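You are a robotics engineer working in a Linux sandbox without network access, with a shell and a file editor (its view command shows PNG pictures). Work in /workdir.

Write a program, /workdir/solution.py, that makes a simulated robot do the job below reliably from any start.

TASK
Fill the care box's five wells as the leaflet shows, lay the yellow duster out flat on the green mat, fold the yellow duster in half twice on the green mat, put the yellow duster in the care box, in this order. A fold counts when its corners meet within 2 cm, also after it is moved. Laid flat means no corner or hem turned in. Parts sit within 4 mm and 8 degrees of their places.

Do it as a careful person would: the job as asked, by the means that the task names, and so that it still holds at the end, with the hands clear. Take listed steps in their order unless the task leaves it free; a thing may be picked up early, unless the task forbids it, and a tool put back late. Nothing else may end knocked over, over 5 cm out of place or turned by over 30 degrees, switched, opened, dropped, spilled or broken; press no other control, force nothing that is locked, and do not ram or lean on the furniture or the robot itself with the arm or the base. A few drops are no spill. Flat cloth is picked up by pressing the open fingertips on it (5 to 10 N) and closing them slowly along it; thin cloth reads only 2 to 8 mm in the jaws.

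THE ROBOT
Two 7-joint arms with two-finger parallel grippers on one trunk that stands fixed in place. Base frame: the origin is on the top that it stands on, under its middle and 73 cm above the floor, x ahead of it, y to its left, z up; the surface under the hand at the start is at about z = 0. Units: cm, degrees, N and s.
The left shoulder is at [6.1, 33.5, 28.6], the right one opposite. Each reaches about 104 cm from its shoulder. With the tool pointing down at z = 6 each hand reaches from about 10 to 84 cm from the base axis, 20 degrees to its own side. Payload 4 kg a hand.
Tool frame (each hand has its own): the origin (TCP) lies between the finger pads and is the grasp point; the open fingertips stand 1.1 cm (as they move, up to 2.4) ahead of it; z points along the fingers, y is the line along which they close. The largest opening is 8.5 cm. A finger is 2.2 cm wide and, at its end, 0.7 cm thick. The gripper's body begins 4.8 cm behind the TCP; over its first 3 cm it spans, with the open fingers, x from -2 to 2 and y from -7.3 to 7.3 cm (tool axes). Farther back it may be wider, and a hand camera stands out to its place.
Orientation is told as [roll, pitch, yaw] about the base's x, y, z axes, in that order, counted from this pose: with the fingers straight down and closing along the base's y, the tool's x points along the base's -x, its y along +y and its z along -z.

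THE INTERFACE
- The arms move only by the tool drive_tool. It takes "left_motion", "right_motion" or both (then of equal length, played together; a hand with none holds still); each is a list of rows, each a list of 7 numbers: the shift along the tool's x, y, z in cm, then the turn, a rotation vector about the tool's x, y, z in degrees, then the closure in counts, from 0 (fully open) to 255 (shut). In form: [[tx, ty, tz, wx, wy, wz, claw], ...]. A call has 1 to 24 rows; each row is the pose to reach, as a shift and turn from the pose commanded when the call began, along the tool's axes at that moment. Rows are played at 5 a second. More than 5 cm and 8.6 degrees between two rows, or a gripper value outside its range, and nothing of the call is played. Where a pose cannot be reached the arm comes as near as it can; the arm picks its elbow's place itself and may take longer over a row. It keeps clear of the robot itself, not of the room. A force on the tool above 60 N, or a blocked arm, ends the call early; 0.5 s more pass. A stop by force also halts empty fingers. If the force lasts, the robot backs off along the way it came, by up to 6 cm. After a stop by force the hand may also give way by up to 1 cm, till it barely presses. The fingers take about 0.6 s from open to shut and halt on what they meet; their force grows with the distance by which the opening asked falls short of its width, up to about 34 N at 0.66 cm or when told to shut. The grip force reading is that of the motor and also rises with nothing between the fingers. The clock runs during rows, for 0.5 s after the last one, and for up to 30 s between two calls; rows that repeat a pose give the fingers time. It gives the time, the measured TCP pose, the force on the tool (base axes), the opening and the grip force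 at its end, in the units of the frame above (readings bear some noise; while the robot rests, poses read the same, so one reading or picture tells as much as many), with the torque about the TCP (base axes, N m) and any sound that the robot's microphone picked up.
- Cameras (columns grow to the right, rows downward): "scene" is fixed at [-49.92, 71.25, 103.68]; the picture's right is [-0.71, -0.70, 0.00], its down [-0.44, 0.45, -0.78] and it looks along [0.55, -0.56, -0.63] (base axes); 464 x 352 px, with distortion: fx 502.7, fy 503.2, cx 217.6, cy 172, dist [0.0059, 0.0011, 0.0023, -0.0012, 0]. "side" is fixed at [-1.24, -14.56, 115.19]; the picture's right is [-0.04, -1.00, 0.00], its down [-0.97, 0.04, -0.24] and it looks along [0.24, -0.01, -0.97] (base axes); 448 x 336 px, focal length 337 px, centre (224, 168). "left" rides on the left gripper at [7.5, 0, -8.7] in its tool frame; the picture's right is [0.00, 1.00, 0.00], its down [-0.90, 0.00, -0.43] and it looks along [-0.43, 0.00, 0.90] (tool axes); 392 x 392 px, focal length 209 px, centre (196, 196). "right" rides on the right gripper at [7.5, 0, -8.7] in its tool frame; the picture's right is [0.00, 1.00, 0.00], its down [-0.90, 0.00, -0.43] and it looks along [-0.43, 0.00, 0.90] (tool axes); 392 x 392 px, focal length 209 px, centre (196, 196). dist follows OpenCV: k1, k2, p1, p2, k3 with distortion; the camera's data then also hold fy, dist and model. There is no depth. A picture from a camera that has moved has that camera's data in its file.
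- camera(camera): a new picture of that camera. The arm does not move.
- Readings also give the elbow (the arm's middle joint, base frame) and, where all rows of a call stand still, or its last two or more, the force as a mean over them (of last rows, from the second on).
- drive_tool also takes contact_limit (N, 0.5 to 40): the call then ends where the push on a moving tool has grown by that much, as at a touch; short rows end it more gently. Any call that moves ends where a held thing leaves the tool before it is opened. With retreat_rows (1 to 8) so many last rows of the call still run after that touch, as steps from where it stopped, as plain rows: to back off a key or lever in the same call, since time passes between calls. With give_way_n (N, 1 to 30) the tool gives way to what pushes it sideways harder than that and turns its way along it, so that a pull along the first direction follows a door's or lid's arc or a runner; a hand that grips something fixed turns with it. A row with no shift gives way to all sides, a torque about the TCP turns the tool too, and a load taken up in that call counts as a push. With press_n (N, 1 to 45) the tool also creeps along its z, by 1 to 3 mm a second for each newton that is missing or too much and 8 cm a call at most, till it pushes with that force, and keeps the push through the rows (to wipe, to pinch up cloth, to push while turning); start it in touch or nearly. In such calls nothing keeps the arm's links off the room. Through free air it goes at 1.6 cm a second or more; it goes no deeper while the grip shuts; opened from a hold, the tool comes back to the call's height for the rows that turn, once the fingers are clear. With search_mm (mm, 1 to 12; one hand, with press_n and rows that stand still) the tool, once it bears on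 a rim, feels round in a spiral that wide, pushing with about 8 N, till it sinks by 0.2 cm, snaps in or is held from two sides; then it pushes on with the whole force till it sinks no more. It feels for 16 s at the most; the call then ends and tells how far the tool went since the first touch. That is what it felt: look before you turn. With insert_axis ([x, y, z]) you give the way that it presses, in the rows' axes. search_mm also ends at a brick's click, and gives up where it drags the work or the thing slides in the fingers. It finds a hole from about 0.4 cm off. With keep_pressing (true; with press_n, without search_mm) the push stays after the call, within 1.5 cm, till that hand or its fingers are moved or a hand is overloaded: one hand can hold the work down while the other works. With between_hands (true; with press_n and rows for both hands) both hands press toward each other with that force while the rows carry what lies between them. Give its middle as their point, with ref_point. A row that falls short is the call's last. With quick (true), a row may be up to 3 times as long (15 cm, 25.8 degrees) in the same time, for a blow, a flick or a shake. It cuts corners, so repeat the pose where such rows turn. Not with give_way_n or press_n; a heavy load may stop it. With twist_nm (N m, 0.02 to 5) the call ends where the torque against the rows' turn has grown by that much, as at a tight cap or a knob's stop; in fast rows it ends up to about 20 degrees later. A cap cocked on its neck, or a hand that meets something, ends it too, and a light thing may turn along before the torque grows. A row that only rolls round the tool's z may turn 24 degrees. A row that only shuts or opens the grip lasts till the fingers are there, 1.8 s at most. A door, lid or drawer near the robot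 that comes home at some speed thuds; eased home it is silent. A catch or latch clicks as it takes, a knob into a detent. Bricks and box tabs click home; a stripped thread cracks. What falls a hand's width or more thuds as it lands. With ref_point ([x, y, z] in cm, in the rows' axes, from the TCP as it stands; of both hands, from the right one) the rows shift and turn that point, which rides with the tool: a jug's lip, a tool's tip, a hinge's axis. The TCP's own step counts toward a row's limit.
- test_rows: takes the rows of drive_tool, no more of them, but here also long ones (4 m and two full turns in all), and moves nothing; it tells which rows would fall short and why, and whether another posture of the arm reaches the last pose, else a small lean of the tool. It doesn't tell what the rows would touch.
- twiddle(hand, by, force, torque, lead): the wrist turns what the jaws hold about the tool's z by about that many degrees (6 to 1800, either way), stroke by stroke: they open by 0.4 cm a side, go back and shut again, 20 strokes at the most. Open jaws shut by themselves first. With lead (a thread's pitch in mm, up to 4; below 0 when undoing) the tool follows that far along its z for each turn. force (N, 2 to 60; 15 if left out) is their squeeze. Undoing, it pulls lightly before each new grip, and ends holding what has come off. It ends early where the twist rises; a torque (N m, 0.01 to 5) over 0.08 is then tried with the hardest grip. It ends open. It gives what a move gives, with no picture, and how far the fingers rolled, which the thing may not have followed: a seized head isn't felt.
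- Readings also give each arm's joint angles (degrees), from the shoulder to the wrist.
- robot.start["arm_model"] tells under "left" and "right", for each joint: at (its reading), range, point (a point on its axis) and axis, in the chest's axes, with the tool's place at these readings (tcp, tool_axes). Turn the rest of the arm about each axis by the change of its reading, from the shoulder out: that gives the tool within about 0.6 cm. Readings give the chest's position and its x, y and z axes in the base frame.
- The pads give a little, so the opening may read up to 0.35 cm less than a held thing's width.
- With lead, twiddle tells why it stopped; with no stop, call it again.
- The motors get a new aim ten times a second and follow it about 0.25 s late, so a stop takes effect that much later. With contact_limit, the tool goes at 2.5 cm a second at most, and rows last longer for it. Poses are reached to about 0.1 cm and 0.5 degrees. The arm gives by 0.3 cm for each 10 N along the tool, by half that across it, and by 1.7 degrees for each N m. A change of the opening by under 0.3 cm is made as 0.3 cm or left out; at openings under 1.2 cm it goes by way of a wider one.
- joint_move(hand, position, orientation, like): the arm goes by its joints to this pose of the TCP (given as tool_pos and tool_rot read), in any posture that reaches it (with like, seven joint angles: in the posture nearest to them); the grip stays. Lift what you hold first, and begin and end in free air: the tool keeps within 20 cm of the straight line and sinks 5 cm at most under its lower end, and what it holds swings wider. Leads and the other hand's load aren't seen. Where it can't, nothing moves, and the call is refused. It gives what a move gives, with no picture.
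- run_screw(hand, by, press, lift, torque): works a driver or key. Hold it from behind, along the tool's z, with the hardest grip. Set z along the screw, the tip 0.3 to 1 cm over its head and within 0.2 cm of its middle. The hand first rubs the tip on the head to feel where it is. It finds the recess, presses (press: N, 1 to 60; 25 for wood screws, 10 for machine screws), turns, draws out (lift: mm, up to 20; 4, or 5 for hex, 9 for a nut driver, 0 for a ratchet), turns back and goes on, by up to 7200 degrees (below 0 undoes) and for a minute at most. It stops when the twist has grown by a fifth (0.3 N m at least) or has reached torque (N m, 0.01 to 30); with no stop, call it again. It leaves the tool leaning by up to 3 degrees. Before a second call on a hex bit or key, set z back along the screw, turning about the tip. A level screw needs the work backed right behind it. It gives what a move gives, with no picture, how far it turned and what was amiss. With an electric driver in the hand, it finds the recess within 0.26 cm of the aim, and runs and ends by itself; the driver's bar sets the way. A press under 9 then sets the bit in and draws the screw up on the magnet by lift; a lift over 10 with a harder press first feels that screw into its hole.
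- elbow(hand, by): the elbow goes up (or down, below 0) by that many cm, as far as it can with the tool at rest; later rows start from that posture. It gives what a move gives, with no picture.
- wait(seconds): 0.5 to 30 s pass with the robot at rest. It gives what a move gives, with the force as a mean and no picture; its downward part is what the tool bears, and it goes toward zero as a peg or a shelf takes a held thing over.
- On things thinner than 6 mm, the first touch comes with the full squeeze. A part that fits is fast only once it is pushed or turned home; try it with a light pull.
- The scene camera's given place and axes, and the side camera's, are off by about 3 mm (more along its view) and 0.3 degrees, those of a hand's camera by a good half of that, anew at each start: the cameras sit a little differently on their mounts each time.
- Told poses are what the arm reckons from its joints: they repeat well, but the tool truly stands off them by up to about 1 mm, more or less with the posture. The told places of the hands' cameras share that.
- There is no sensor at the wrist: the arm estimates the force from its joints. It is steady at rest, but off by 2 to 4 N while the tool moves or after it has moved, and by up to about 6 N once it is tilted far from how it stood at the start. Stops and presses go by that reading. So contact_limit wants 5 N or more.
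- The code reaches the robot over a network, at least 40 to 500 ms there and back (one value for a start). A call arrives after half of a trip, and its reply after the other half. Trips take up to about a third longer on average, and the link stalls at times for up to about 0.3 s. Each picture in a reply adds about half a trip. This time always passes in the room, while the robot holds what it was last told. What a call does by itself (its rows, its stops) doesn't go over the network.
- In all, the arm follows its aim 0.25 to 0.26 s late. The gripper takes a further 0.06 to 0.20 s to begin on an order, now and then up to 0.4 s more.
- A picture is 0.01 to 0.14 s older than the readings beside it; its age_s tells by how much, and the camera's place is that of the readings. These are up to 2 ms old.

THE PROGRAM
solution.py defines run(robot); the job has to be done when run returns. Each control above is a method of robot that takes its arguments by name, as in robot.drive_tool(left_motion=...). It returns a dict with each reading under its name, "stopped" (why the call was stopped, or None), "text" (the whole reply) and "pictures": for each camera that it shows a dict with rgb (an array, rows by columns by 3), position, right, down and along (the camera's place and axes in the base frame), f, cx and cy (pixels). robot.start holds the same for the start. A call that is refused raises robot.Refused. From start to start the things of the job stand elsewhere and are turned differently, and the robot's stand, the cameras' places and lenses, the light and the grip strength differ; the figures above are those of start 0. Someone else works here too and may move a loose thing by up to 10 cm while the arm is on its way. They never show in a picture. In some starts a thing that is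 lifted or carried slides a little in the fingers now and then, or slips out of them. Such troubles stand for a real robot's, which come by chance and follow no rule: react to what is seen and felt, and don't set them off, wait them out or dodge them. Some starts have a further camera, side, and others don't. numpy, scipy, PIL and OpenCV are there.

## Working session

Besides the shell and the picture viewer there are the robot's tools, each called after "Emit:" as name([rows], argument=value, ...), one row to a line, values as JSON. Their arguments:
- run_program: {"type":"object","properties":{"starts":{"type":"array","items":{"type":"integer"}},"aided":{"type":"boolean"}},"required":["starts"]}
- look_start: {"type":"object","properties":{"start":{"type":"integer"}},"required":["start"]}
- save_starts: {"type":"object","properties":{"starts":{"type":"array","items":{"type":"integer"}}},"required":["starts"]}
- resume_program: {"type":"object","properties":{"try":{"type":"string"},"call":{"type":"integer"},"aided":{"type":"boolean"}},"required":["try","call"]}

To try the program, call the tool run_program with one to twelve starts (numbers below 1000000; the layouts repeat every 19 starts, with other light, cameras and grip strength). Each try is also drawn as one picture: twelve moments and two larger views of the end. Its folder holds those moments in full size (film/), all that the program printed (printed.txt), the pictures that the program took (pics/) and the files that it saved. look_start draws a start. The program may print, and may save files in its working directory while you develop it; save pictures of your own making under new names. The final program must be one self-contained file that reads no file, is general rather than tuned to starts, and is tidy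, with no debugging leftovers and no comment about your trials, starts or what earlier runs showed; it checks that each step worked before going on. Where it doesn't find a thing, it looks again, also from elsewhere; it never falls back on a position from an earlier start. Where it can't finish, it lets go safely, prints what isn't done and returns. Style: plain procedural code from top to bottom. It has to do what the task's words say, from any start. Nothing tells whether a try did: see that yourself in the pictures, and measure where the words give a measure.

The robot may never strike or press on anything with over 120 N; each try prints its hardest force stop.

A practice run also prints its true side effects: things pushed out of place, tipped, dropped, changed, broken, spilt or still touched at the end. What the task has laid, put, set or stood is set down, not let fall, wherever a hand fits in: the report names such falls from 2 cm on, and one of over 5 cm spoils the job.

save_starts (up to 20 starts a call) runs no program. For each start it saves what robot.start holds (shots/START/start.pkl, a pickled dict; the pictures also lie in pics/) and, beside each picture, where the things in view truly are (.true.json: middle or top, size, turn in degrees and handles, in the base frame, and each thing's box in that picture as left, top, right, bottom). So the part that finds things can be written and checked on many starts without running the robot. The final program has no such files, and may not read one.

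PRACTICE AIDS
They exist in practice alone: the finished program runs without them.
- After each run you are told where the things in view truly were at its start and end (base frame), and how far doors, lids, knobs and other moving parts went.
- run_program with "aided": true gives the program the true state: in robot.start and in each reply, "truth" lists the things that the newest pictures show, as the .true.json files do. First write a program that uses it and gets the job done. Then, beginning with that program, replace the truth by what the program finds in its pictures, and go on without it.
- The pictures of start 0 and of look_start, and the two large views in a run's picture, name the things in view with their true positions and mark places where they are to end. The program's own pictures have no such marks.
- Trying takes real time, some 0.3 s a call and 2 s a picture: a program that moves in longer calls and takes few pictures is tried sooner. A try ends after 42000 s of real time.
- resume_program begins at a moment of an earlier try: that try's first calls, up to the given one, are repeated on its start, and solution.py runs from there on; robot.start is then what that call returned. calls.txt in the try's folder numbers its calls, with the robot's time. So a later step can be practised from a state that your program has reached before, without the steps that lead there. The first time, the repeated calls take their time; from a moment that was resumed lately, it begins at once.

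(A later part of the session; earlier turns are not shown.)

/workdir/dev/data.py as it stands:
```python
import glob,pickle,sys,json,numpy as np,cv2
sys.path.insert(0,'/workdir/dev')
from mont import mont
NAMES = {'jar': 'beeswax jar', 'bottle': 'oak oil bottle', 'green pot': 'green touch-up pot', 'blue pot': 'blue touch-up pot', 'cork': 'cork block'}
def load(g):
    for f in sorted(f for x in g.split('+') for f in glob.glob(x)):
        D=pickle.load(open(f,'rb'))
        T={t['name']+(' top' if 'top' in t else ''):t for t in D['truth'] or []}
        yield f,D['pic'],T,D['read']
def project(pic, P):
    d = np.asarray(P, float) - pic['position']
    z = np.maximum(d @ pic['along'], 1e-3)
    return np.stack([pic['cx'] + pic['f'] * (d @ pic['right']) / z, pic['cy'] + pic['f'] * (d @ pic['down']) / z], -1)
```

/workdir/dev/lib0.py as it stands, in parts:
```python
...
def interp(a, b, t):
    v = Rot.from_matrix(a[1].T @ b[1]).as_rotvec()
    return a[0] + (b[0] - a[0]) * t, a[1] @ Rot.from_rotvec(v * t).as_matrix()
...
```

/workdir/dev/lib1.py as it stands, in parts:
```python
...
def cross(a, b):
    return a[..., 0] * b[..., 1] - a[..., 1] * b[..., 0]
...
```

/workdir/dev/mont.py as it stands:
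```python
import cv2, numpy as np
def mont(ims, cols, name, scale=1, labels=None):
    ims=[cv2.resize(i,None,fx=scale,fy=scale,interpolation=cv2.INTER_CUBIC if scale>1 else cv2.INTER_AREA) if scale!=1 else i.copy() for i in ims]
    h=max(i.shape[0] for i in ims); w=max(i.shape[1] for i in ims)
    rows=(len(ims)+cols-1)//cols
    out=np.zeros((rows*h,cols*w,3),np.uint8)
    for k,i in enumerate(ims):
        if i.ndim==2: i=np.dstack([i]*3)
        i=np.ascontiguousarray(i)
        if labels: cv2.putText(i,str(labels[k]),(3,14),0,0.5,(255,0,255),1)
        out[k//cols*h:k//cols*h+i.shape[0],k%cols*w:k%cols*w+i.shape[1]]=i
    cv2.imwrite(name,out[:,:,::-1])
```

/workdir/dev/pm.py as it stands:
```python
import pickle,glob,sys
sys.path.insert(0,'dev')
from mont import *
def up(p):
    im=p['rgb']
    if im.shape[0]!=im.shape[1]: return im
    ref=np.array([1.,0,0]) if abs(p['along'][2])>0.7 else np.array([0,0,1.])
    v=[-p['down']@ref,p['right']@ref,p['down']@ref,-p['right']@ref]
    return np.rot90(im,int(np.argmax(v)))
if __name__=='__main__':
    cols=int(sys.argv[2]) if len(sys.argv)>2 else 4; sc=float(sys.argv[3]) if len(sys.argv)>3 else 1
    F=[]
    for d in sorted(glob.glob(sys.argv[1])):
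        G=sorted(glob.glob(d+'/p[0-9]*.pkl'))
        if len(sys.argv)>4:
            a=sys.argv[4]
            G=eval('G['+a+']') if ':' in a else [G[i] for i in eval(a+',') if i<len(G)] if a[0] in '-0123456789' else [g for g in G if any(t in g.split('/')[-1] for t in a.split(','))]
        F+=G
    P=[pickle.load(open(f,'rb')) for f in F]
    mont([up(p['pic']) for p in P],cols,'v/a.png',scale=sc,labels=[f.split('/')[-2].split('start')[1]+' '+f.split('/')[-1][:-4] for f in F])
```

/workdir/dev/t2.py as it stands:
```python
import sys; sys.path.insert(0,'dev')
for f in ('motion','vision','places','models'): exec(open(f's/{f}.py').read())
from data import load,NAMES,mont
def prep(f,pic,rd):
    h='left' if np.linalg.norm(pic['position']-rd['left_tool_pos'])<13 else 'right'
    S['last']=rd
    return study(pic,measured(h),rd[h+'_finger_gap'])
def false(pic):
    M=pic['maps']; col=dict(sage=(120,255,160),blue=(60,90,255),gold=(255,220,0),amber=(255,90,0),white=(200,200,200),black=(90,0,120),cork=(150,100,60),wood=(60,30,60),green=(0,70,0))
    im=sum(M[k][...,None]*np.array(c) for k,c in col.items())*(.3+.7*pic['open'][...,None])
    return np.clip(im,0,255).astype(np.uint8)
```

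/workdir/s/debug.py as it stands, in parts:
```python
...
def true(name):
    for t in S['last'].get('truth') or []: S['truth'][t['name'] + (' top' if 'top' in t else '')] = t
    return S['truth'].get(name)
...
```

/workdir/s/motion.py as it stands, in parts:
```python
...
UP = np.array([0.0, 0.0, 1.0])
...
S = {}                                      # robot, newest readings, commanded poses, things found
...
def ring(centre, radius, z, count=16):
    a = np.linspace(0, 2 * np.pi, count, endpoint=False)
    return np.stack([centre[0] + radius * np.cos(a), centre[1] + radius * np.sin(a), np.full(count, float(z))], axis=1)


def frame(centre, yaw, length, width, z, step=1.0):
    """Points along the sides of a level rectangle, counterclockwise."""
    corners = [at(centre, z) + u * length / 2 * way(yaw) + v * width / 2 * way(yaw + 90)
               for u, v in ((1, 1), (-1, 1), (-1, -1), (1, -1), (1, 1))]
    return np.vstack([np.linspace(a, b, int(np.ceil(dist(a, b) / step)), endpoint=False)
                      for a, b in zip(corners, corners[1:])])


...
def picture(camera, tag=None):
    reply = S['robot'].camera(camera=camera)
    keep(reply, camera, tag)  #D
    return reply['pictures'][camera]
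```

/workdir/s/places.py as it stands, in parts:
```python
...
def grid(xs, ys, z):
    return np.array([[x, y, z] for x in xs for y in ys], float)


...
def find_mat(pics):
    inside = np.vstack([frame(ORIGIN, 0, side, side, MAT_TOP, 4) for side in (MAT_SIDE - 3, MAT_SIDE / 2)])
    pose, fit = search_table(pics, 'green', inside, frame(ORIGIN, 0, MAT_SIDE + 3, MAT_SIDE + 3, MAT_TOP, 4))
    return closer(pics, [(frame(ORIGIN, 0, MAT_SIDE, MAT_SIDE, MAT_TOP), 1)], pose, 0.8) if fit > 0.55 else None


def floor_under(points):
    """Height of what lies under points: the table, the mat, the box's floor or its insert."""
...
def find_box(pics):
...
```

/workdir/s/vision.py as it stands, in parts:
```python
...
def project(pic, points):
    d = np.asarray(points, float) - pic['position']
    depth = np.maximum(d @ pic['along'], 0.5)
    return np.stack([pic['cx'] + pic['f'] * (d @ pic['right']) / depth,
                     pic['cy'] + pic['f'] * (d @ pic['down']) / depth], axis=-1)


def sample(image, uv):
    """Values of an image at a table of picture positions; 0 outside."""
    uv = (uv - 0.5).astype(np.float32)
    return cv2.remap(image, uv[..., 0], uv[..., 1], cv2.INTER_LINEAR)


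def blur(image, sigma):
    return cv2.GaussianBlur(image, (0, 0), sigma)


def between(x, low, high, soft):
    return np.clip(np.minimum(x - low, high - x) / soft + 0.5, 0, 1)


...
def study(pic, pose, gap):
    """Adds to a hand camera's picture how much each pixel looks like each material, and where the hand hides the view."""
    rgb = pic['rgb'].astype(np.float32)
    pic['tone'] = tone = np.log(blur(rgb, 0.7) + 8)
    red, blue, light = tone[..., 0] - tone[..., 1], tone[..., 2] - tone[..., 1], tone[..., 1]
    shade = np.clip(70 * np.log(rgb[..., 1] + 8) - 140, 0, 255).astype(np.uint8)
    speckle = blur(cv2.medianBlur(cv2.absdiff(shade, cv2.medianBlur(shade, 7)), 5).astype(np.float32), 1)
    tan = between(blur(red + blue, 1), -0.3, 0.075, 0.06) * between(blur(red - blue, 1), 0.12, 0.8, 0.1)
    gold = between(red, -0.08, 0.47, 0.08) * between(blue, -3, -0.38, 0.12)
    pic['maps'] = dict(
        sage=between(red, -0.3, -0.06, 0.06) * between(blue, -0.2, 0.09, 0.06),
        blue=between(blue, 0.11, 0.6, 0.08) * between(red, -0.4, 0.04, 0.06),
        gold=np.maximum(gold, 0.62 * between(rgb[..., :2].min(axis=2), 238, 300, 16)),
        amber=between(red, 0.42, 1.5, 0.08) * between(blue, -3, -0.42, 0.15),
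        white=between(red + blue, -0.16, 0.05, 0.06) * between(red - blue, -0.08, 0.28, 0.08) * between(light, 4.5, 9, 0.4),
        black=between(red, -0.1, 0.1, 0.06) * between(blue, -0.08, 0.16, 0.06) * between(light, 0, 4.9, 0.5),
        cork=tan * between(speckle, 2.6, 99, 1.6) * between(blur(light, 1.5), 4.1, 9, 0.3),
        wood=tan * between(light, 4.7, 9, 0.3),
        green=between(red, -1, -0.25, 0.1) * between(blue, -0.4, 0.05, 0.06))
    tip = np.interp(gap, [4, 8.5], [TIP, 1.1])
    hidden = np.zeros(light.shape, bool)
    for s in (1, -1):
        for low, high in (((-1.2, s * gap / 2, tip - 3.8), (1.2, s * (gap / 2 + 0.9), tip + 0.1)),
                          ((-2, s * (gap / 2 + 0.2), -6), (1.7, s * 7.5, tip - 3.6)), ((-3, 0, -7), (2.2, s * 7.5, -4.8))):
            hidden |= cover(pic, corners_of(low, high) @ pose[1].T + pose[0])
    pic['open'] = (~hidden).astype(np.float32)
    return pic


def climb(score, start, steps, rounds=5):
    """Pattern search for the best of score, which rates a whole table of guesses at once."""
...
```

View /workdir/v/a.png

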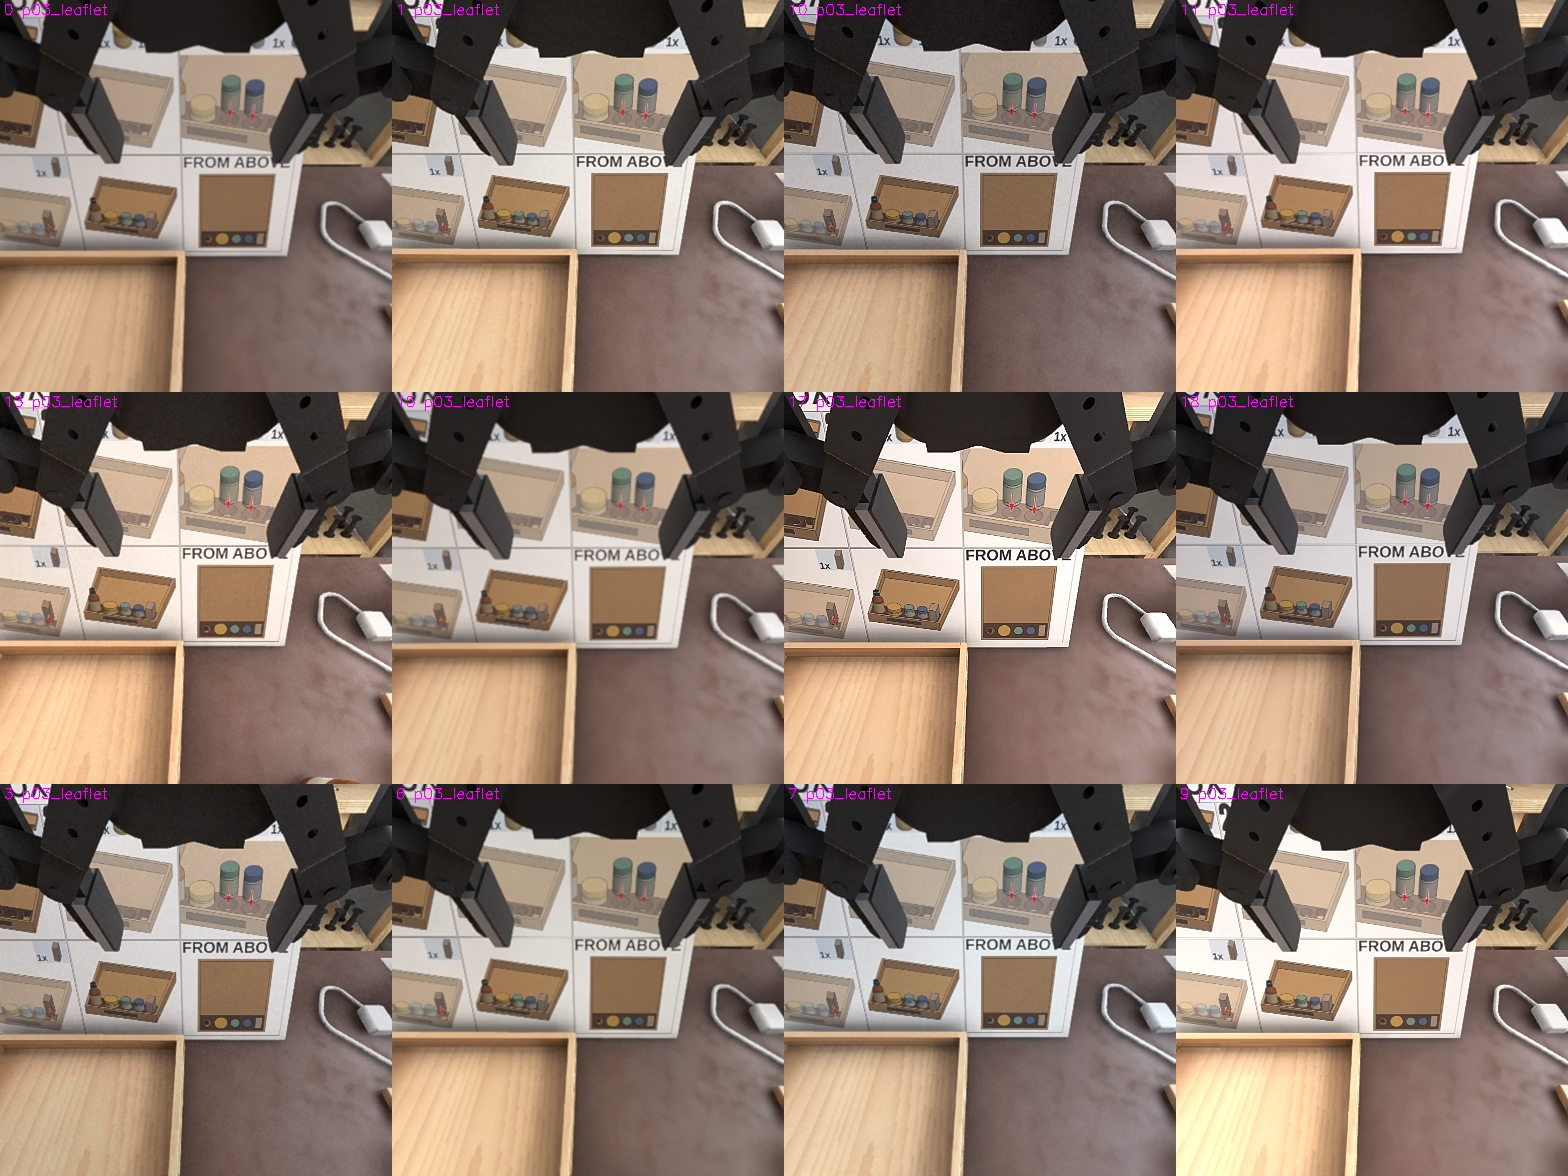

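```bash
cd /workdir; python3 dev/pm.py 'runs/020_start[037]' 5 0.9 held; python3 - <<'E'
import json,glob
for n in range(19):
    T={}
    for f in glob.glob(f'shots/{n}/pics/*.true.json'):
        for t in json.load(open(f))['things']: T[t['name']+('T' if 'top' in t else '')]=t
    print(n,T['green matT']['top'][:2],[T[k]['centre'][:2] if k in T else None for k in ('beeswax jar','oak oil bottle','green touch-up pot','blue touch-up pot','cork block','yellow duster')], len(glob.glob(f'shots/{n}/pics/*.png')))
E
```

```text
0 [39.5, 8.5] [[5.4, -23.9], [14.6, -15.5], [17.6, -32.7], [14.8, -26.2], [22.6, -16.7], [39.3, 41.0]] 4
1 [39.5, 13.5] [[13.6, -23.2], [6.6, -23.9], [10.3, -12.3], [21.2, -28.5], [22.1, -17.3], [32.5, 42.0]] 4
2 [39.5, 23.5] [[20.5, -6.7], [4.2, -15.2], [11.3, 6.7], [10.2, -4.6], [19.7, -15.2], [36.1, 59.7]] 4
3 [39.5, 23.5] [[27.3, -42.5], [14.6, -27.8], [13.8, 6.9], [17.2, -8.5], [16.9, -20.5], [32.2, 60.8]] 4
4 [39.5, 33.5] [[24.4, -23.1], [8.3, -6.4], [20.0, 1.1], [14.3, -14.5], [8.1, 13.3], [31.9, 61.7]] 4
5 [39.5, 33.5] [[20.0, 6.2], [23.9, -24.1], [22.3, -9.0], [11.6, -13.8], [15.7, -24.3], [37.6, 67.8]] 4
6 [39.5, 13.5] [[5.6, -11.6], [22.8, -27.4], [1.1, -20.2], [39.3, -42.7], [9.5, 2.5], [27.6, 51.5]] 4
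7 [39.5, 13.5] [[20.5, -39.7], [13.2, -15.5], [22.1, -25.7], [19.7, -11.7], [36.1, -39.4], [33.1, 50.7]] 4
8 [39.5, 23.5] [[21.1, -8.2], [6.7, -11.4], [37.5, -34.0], [7.4, -18.3], [9.6, 3.9], [31.6, 59.4]] 4
9 [34.5, 28.5] [[11.0, -4.2], [6.3, -22.3], [10.7, 20.4], [14.9, -25.3], [10.5, 5.3], [27.6, 65.2]] 4
10 [39.5, 33.5] [[1.4, 11.4], [21.7, -25.6], [10.1, 10.2], [6.2, -9.4], [17.7, 5.9], [37.9, 67.2]] 4
11 [34.5, 28.5] [[9.0, -7.3], [16.0, -5.3], [15.5, -23.0], [4.2, 10.0], [7.8, -17.2], [21.0, 59.2]] 4
12 [39.5, 33.5] [[20.8, -3.0], [14.4, -23.6], [7.4, 13.9], [7.0, -7.4], [14.4, -11.4], [37.2, 61.8]] 4
13 [34.5, 18.5] [[4.9, -15.7], [35.3, -44.0], [17.3, -11.8], [0.1, -23.7], [17.7, -23.7], [29.3, 51.0]] 4
14 [39.5, 33.5] [[14.8, -5.8], [12.6, 6.4], [19.1, 4.5], [29.9, -23.8], [3.4, -11.9], [28.9, 66.1]] 4
15 [39.5, 23.5] [[20.3, -3.8], [33.7, -38.8], [13.4, 12.3], [19.9, -28.2], [6.0, 7.6], [28.3, 57.9]] 4
16 [39.5, 23.5] [[2.2, -15.4], [23.2, -9.2], [8.7, 16.0], [29.1, -38.6], [18.8, -17.6], [29.9, 54.4]] 4
17 [39.5, 18.5] [[22.0, -36.8], [7.0, -8.1], [0.6, -24.5], [11.0, 6.1], [18.5, -16.0], [31.4, 52.7]] 4
18 [34.5, 18.5] [[10.3, -9.4], [32.1, -41.7], [6.7, 12.7], [7.3, -23.7], [17.3, -22.6], [30.6, 48.8]] 4
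```

View /workdir/v/a.png

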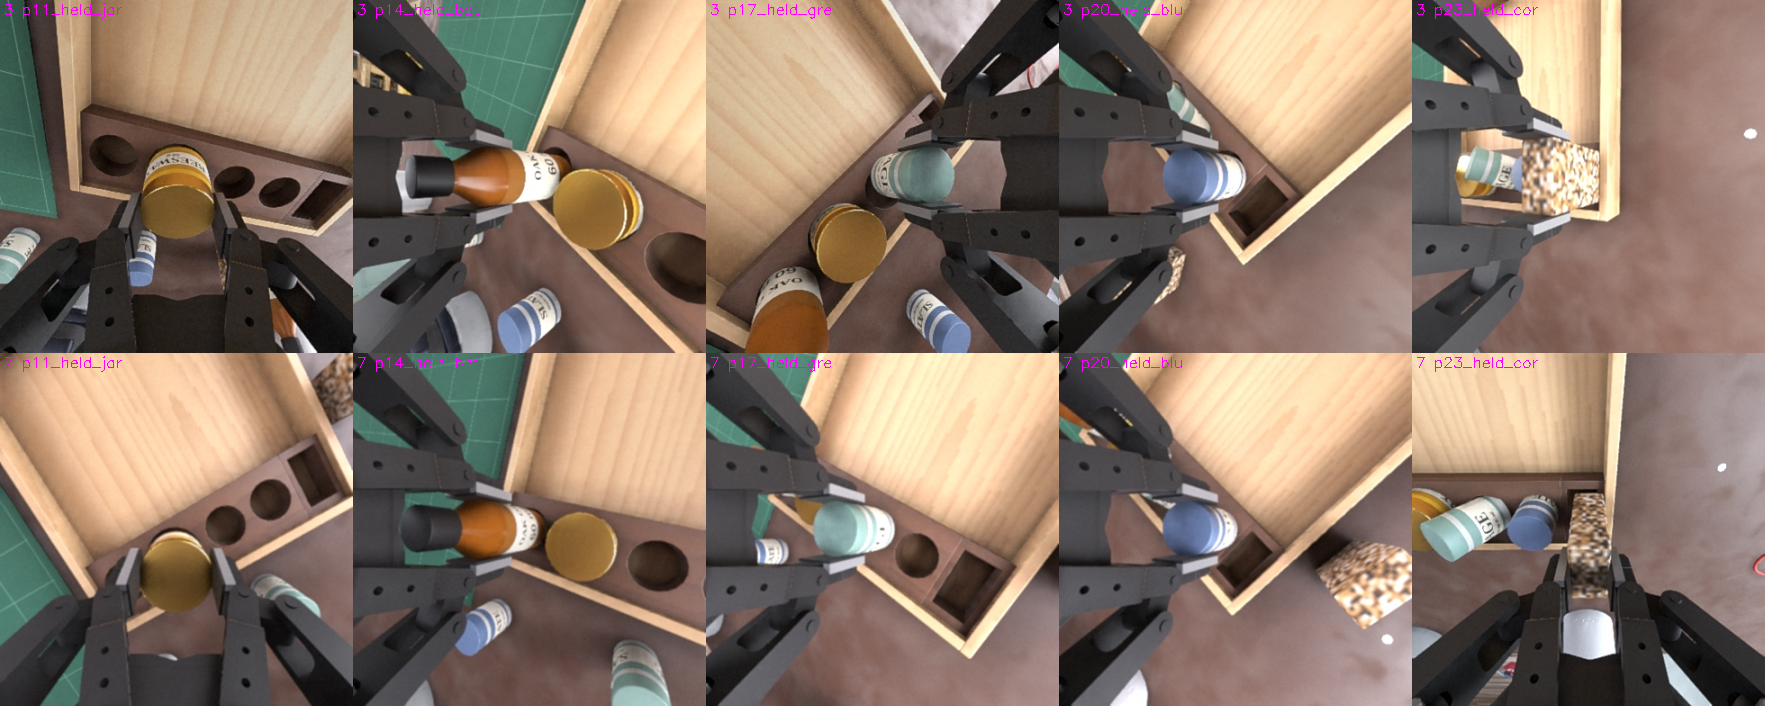

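```bash
cd /workdir; cat > /tmp/a.py <<'E'
exec(open('dev/t2.py').read())
import glob
ims=[];lab=[]
for d in sorted(glob.glob('runs/020_start*')):
    best=None
    for f,p,T,rd in load(d+'/p*survey*+'+d+'/p0[12]*'):
        if 'oak oil bottle' not in T: continue
        c=np.array(T['oak oil bottle']['centre']); uv=project(p,c); r=np.linalg.norm(uv-196)
        if best is None or r<best[0]: best=(r,f,p,rd,uv,c)
    r,f,p,rd,uv,c=best; pic=prep(f,p,rd); u,v=np.clip(uv.astype(int),30,362)
    ims+=[pic['rgb'][v-30:v+30,u-30:u+30],false(pic)[v-30:v+30,u-30:u+30]]; lab+=[d[14:],'']
    q=project(p,c+[0,0,1.8]).astype(int); t=pic['tone'][q[1],q[0]]; print(d,np.round([t[0]-t[1],t[2]-t[1],t[1]],2))
mont(ims,8,'v/a.png',3,lab)
E
python3 /tmp/a.py
```

```text
runs/020_start0 [ 0.32 -0.2   4.12]
runs/020_start1 [ 0.47 -0.56  4.56]
runs/020_start10 [0.02 0.04 4.4 ]
runs/020_start11 [ 0.49 -0.62  4.63]
runs/020_start13 [ 0.53 -0.51  3.91]
runs/020_start15 [ 0.31 -0.14  3.81]
runs/020_start17 [ 0.48 -0.62  4.68]
runs/020_start18 [ 0.28 -0.12  3.84]
runs/020_start3 [ 0.18 -0.07  3.84]
runs/020_start6 [ 0.11 -0.03  4.28]
runs/020_start7 [ 0.4  -0.42  4.42]
runs/020_start9 [ 0.5  -0.54  4.31]
```

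View /workdir/v/a.png

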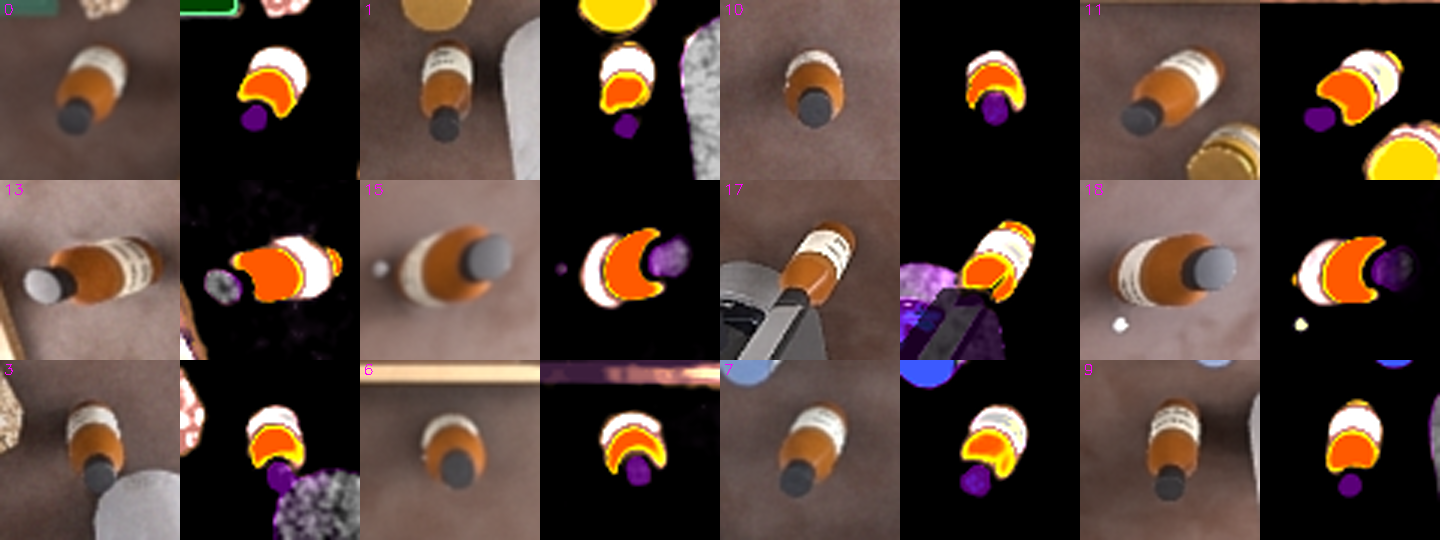

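```bash
cd /workdir; cp -r s s_old; cat > s/models.py <<'E'
# ---------------------------------------------------------------- finding the parts

def pot(colour):
    bands = [(0, 0, 'white'), (1, 0, 'white'), (1, 0.4, colour), (1, 0.8, 'white'), (1, 3.3, colour),
             (1, 4.0, 'white'), (1, 4.5, colour), (1, 5.6, colour), (0, 5.6, None)]
    return dict(size=(3.4, 3.4, 5.6), bare=3.25, colour=colour, profile=bands)


# For each part: its size, the height left bare under the fingertips when it is gripped, its telling
# colour, and its profile as (share of its width, height, material from there on).
PARTS = {
    'jar': dict(size=(4.8, 4.8, 4.8), bare=3.15, colour='gold', profile=[
        (0, 0, 'gold'), (1, 0, 'gold'), (1, 0.7, 'white'), (1, 2.4, 'gold'), (1, 4.8, 'gold'), (0, 4.8, None)]),
    'bottle': dict(size=(3.6, 3.6, 10.6), bare=4.2, colour='amber', profile=[
        (0, 0, 'amber'), (1, 0, 'amber'), (1, 1.8, 'white'), (1, 5.3, 'amber'), (1, 6.6, 'amber'),
        (0.55, 8.9, 'black'), (0.55, 10.6, 'black'), (0, 10.6, None)]),
    'green pot': pot('sage'),
    'blue pot': pot('blue'),
    'cork': dict(size=(4.5, 2.4, 7.0), bare=4.4, colour='cork', profile=[
        (0, 0, 'cork'), (1, 0, 'cork'), (1, 7.0, 'cork'), (0, 7.0, None)]),
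}


def section(name, step):
    """A part's cross-section: its corners, the middles of its sides and their normals, scaled by length."""
    a, b = PARTS[name]['size'][:2]
    corners = ring(ORIGIN, a / 2, 0, int(np.pi * a / step) + 1) if a == b else frame(ORIGIN, 0, a, b, 0, step)
    sides = np.roll(corners, -1, 0) - corners
    return corners, corners + sides / 2, np.cross(sides, UP)


def skin(name, step):
    """Patches of a part's surface about its middle: places, normals scaled by area, materials."""
    size, profile = PARTS[name]['size'], PARTS[name]['profile']
    places, normals, materials = [], [], []
    for (r0, z0, material), (r1, z1, _) in zip(profile, profile[1:]):
        count = int(np.ceil(np.hypot((r1 - r0) * size[1] / 2, z1 - z0) / step))
        for f in (np.arange(count) + 0.5) / count:
            r = r0 + f * (r1 - r0)
            _, middles, outs = section(name, step / max(r, 0.3))
            places.append(r * middles + (z0 + f * (z1 - z0) - size[2] / 2) * UP)
            normals.append(((z1 - z0) * outs - (r1 - r0) * np.outer((middles * outs).sum(axis=1), UP)) * r / count)
            materials += [material] * len(middles)
    return np.vstack(places), np.vstack(normals), np.array(materials)


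SKINS = {(name, step): skin(name, step) for name in PARTS for step in (0.8, 0.35)}


def part_axes(poses):
    """Axes of a part for each pose (x, y, z, heading, tilt, spin); its top points along the heading as it tilts."""
    return Rot.from_euler('ZYZ', np.atleast_2d(poses)[:, 3:], degrees=True).as_matrix()


def half_height(name, axes):
    size, up = np.array(PARTS[name]['size']), np.abs(axes[:, 2])
    if size[0] == size[1]:
        return (np.hypot(up[:, 0], up[:, 1]) * size[0] + up[:, 2] * size[2]) / 2
    return up @ size / 2


def resting(name, poses):
    """The poses with their heights set so that the part touches what is under it."""
    return np.column_stack([poses[:, :2], floor_under(poses) + half_height(name, part_axes(poses)), poses[:, 3:]])


def rate(name, pics, poses, step=0.35):
    """For each guessed pose of a part: the area that looks right less the area that does not, and the area in view."""
    places, normals, materials = SKINS[name, step]
    axes = part_axes(poses).transpose(0, 2, 1)
    points, facing = poses[:, None, :3] + places @ axes, normals @ axes
    weights = np.where(materials == PARTS[name]['colour'], 1, 0.4)
    gain, seen = np.zeros(len(poses)), np.zeros(len(poses))
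    for pic in pics:
        ray, uv = pic['position'] - points, project(pic, points)
        area = np.maximum((ray * facing).sum(axis=2), 0) * pic['position'][2] ** 2 / np.maximum(ray[..., 2], 3) ** 3
        area *= sample(pic['open'], uv) * weights
        right = sum((area[:, materials == m] * sample(pic['maps'][m], uv[:, materials == m])).sum(axis=1)
                    for m in set(materials))
        whole = area.sum(axis=1)
        gain += np.maximum(2 * right - whole, -0.3 * whole)
        seen += whole
    return gain, seen


def find_part(name, pics, near=None, radius=14):
    """A part's pose as it stands, lies or leans; None if it is not in the pictures."""
    places = grid(np.arange(-6, S['box'][0][0] + 15), np.arange(-66, S['mat'][0][1] + 12), 0)
    if near is not None:
        places = places[np.hypot(*(places - near[:3])[:, :2].T) < radius]
    places[:, 2] = floor_under(places) + 3
    hint = sum(sample(blur(pic['maps'][PARTS[name]['colour']] * pic['open'], 3), project(pic, places[None]))[0]
               for pic in pics)
    places = places[np.argsort(-hint)[:min(200, int((hint > 0.08).sum()))]]
    if not len(places):
        return None
    if name == 'cork':
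        kinds = [[(a, tilt, spin) for a in range(0, 180, 20)] for tilt, spin in ((0, 0), (90, 0), (90, 90))]
    else:
        kinds = [[(0, 0, 0)], [(a, 90, 0) for a in range(0, 360, 30)], [(0, 180, 0)]]
    found = []
    for kind in kinds:
        poses = resting(name, np.array([[*p, *angles] for p in places for angles in kind]))
        pose = poses[np.argmax(rate(name, pics, poses, 0.8)[0])]
        pose, gain = climb(lambda guesses: rate(name, pics, resting(name, guesses))[0], pose,
                           [0.5, 0.5, 0, 8 * (len(kind) > 1), 0, 0], 4)
        pose = resting(name, pose[None])[0]
        found.append((gain * (1 if pose[4] == 0 else 0.88), pose))
        if pose[4] == 90 and len(pics) > 1:
            pose, gain = climb(lambda guesses: rate(name, pics, guesses, 0.8)[0], pose, [0.6, 0.6, 0.6, 8, 10, 0], 3)
            if pose[2] - half_height(name, part_axes(pose))[0] > -0.5:
                found.append((0.76 * gain, pose))
    pose = max(found, key=lambda f: f[0])[1]
    gain, seen = rate(name, pics, pose[None])
    S['fit'] = (gain[0], gain[0] / seen[0], [round(f[0], 1) for f in found])  #D
    return pose if gain[0] > 2.5 and gain[0] > 0.2 * seen[0] else None


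def part_edges(name, eye):
    """Points on the edges of a part as seen from eye, in its own axes, and the edges' directions."""
    size, profile = PARTS[name]['size'], np.array([p[:2] for p in PARTS[name]['profile'][1:-1]])
    corners, middles, outs = section(name, 0.15)
    front = ((eye - middles) * outs).sum(axis=1) > 0
    points, directions = [], []
    for r, z in profile:
        shown = front | (z == size[2])
        points.append(r * middles[shown] + (z - size[2] / 2) * UP)
        directions.append(np.cross(UP, outs[shown]))
    levels = np.arange(0.1, size[2], 0.15)
    levels = levels[np.interp(levels, profile[:, 1], profile[:, 0]) == 1]
    for corner in corners[front != np.roll(front, 1)]:
        points.append(corner + np.outer(levels - size[2] / 2, UP))
        directions.append(np.tile(0.15 * UP, (len(levels), 1)))
    return np.vstack(points), np.vstack(directions)


def fit_held(name, pic, middle, axes, R):
    """Middle and axes of a part in the jaws of a tool with axes R, from its edges in the hand camera's picture."""
    def posed(guesses):
        spun = Rot.from_rotvec(np.outer(guesses[:, 3], R[:, 1]), degrees=True).as_matrix() @ axes
        return middle + guesses[:, :1] * np.cross(R[:, 1], UP) + guesses[:, 1:2] * R[:, 1] + guesses[:, 2:3] * UP, spun

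    guess = np.zeros(4)
    for reach in (4, 2, 1):
        (m,), (A,) = posed(guess[None])
        points, directions = part_edges(name, (pic['position'] - m) @ A)
        uv = project(pic, m + points @ A.T)
        along = project(pic, m + (points + directions) @ A.T) - uv
        length = np.linalg.norm(along, axis=1)
        across = reach * along[:, ::-1] * [1, -1] / length[:, None]
        weights = length * sample(cv2.erode(pic['open'], np.ones((5, 5))), uv[None])[0]
        tone = blur(pic['tone'], 0.6 * reach)

        def score(guesses):
            ms, As = posed(guesses)
            uv = project(pic, ms[:, None] + points @ As.transpose(0, 2, 1))
            step = np.linalg.norm(sample(tone, uv + across) - sample(tone, uv - across), axis=2)
            return np.sqrt(step + 0.03) @ weights / weights.sum() - np.abs(guesses) @ PRIOR

        guess = climb(score, guess, np.array([0.06, 0.06, 0.06, 0.8]) * reach, 3)[0]
    S['guess'] = guess  #D
    return [x[0] for x in posed(guess[None])]
PRIOR = np.array([0, 0, 0.06, 0.008])


E
python3 - <<'E'
import re
s=open('/workdir/s/vision.py').read()
s=s.replace("amber=between(red, 0.42, 1.5, 0.08) * between(blue, -3, -0.42, 0.15),","amber=between(red, 0.33, 1.5, 0.1) * between(blue, -3, -0.24, 0.12),")
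open('/workdir/s/vision.py','w').write(s)
E
cat > dev/t3.py <<'E'
exec(open('dev/t2.py').read())
import time,glob
np.set_printoptions(precision=2,suppress=True,linewidth=200)
def err(name,r,T):
    t=T.get(NAMES[name])
    if r is None: return 'None' + ('!' if t else '')
    if t is None: return 'FALSE %s'%(r)
    e=r[:3]-t['centre']
    return '%.1f%s %.0f/%.2f'%(np.linalg.norm(e),' T%d/%d'%(r[4],t['tilt']) if abs(r[4]-t['tilt'])>5 else '',*S['fit'][:2])+(' a%.0f'%((r[3]-t['yaw'])%180-90) if name=='cork' else '')
if __name__=='__main__':
  for d in sorted(glob.glob(sys.argv[1])):
    L=list(load(d+'/p0[12]*')); pics=[prep(f,p,rd) for f,p,T,rd in L]; T={**L[0][2],**L[1][2]}
    S['mat']=find_mat(pics); S['box']=find_box(pics)
    L=list(load(d+'/p*survey*')); pics+=[prep(f,p,rd) for f,p,T,rd in L]; T={**T,**L[0][2],**L[1][2]}
    t0=time.time()
    print(d[14:],' | '.join(err(n,find_part(n,pics),T) for n in PARTS),'%.1fs'%(time.time()-t0))
    o=[]
    for f,p,T,rd in load(d+'/p*over*'):
        n=[k for k in PARTS if k[:3]==f[-7:-4]][0]
        if NAMES[n] in T: o.append(n[:3]+' '+err(n,find_part(n,[prep(f,p,rd)],np.array(T[NAMES[n]]['centre'])),T))
    print('      ',' | '.join(o))
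E
python3 dev/t3.py 'runs/020_start*'
```

```text
0 0.2 49/0.65 | 0.0 42/0.54 | 0.1 23/0.77 | 0.1 21/0.51 | 0.0 115/0.85 a2 2.4s
       
1 0.4 49/0.62 | 0.4 36/0.56 | 0.4 28/0.69 | 0.2 21/0.67 | 0.3 79/0.93 a1 3.0s
       jar 0.2 40/0.86 | bot 0.2 44/0.83 | gre 0.1 21/0.87 | blu 0.1 16/0.62 | cor 0.2 30/0.97 a-1
10 0.1 55/0.71 | 0.4 26/0.55 | 0.1 32/0.76 | 0.3 26/0.61 | 0.1 86/0.90 a3 2.7s
       jar 0.2 36/0.89 | bot 0.2 19/0.77 | gre 0.2 28/0.89 | gre 0.2 27/0.92 | gre 0.2 33/0.92 | blu 0.2 21/0.87 | cor 0.1 44/0.97 a2
11 0.3 50/0.71 | 0.2 36/0.57 | 0.1 36/0.66 | 0.3 26/0.58 | 0.4 70/0.82 a-3 2.6s
       jar 0.2 38/0.93 | bot 0.2 21/0.81 | gre 0.1 22/0.92 | blu 0.1 23/0.82 | cor 0.1 42/0.92 a0
13 0.3 52/0.71 | 0.1 21/0.45 | 0.1 35/0.69 | 0.2 21/0.45 | 0.1 76/0.85 a0 2.8s
       jar 0.1 36/0.89 | bot 0.1 18/0.73 | gre 0.1 23/0.91 | blu None!
15 0.1 64/0.74 | 0.2 22/0.49 | 0.1 31/0.63 | 0.1 21/0.59 | 0.1 72/0.83 a-4 2.7s
       jar 0.1 35/0.86 | bot 0.1 17/0.73 | gre 0.2 22/0.90 | blu 0.1 21/0.84 | cor 0.2 39/0.98 a-1
17 0.2 24/0.42 | 0.4 38/0.69 | 0.4 24/0.51 | 0.3 25/0.63 | 0.2 76/0.84 a0 3.1s
       jar 0.3 30/0.85 | bot 0.1 20/0.78 | gre 0.1 9/0.86
18 0.2 43/0.63 | 0.2 19/0.49 | 0.2 34/0.77 | 0.2 30/0.69 | 0.1 52/0.57 a-4 3.0s
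       jar 0.1 31/0.77 | bot 0.2 19/0.77 | gre 0.1 26/0.92 | blu 0.1 37/0.86 | cor 0.0 29/0.66 a1
3 61.2 12/0.30 | 0.1 12/0.30 | 0.2 33/0.69 | 0.2 36/0.70 | 0.3 87/0.91 a2 2.5s
       jar 0.2 38/0.84 | bot 0.1 32/0.84 | gre 0.1 22/0.92 | blu 0.1 20/0.85 | cor 0.2 39/0.88 a1
6 0.2 47/0.65 | 0.0 11/0.33 | 0.4 25/0.53 | 56.8 11/0.30 | 0.3 72/0.89 a6 2.6s
       jar 0.4 35/0.89 | bot 0.4 18/0.76 | gre 0.4 15/1.00
7 0.3 35/0.57 | 0.1 29/0.49 | 0.2 27/0.79 | 0.1 51/0.72 | 0.2 50/0.79 a2 2.4s
       jar 0.2 29/0.89 | bot 0.1 17/0.70 | gre 0.1 21/0.90 | blu 0.1 18/0.87 | cor 0.2 35/0.89 a3
9 0.3 48/0.69 | 0.3 40/0.63 | 0.3 17/0.68 | 0.2 24/0.47 | 0.3 71/0.94 a-2 2.9s
       jar 0.0 37/0.91 | bot 0.2 39/0.74 | gre 0.1 27/0.93 | blu 0.2 25/0.87 | cor 0.1 43/0.98 a1
```

```bash
cd /workdir; python3 dev/pm.py 'runs/020_start[36]' 4 1 first,survey
```

```text
(no output)
```

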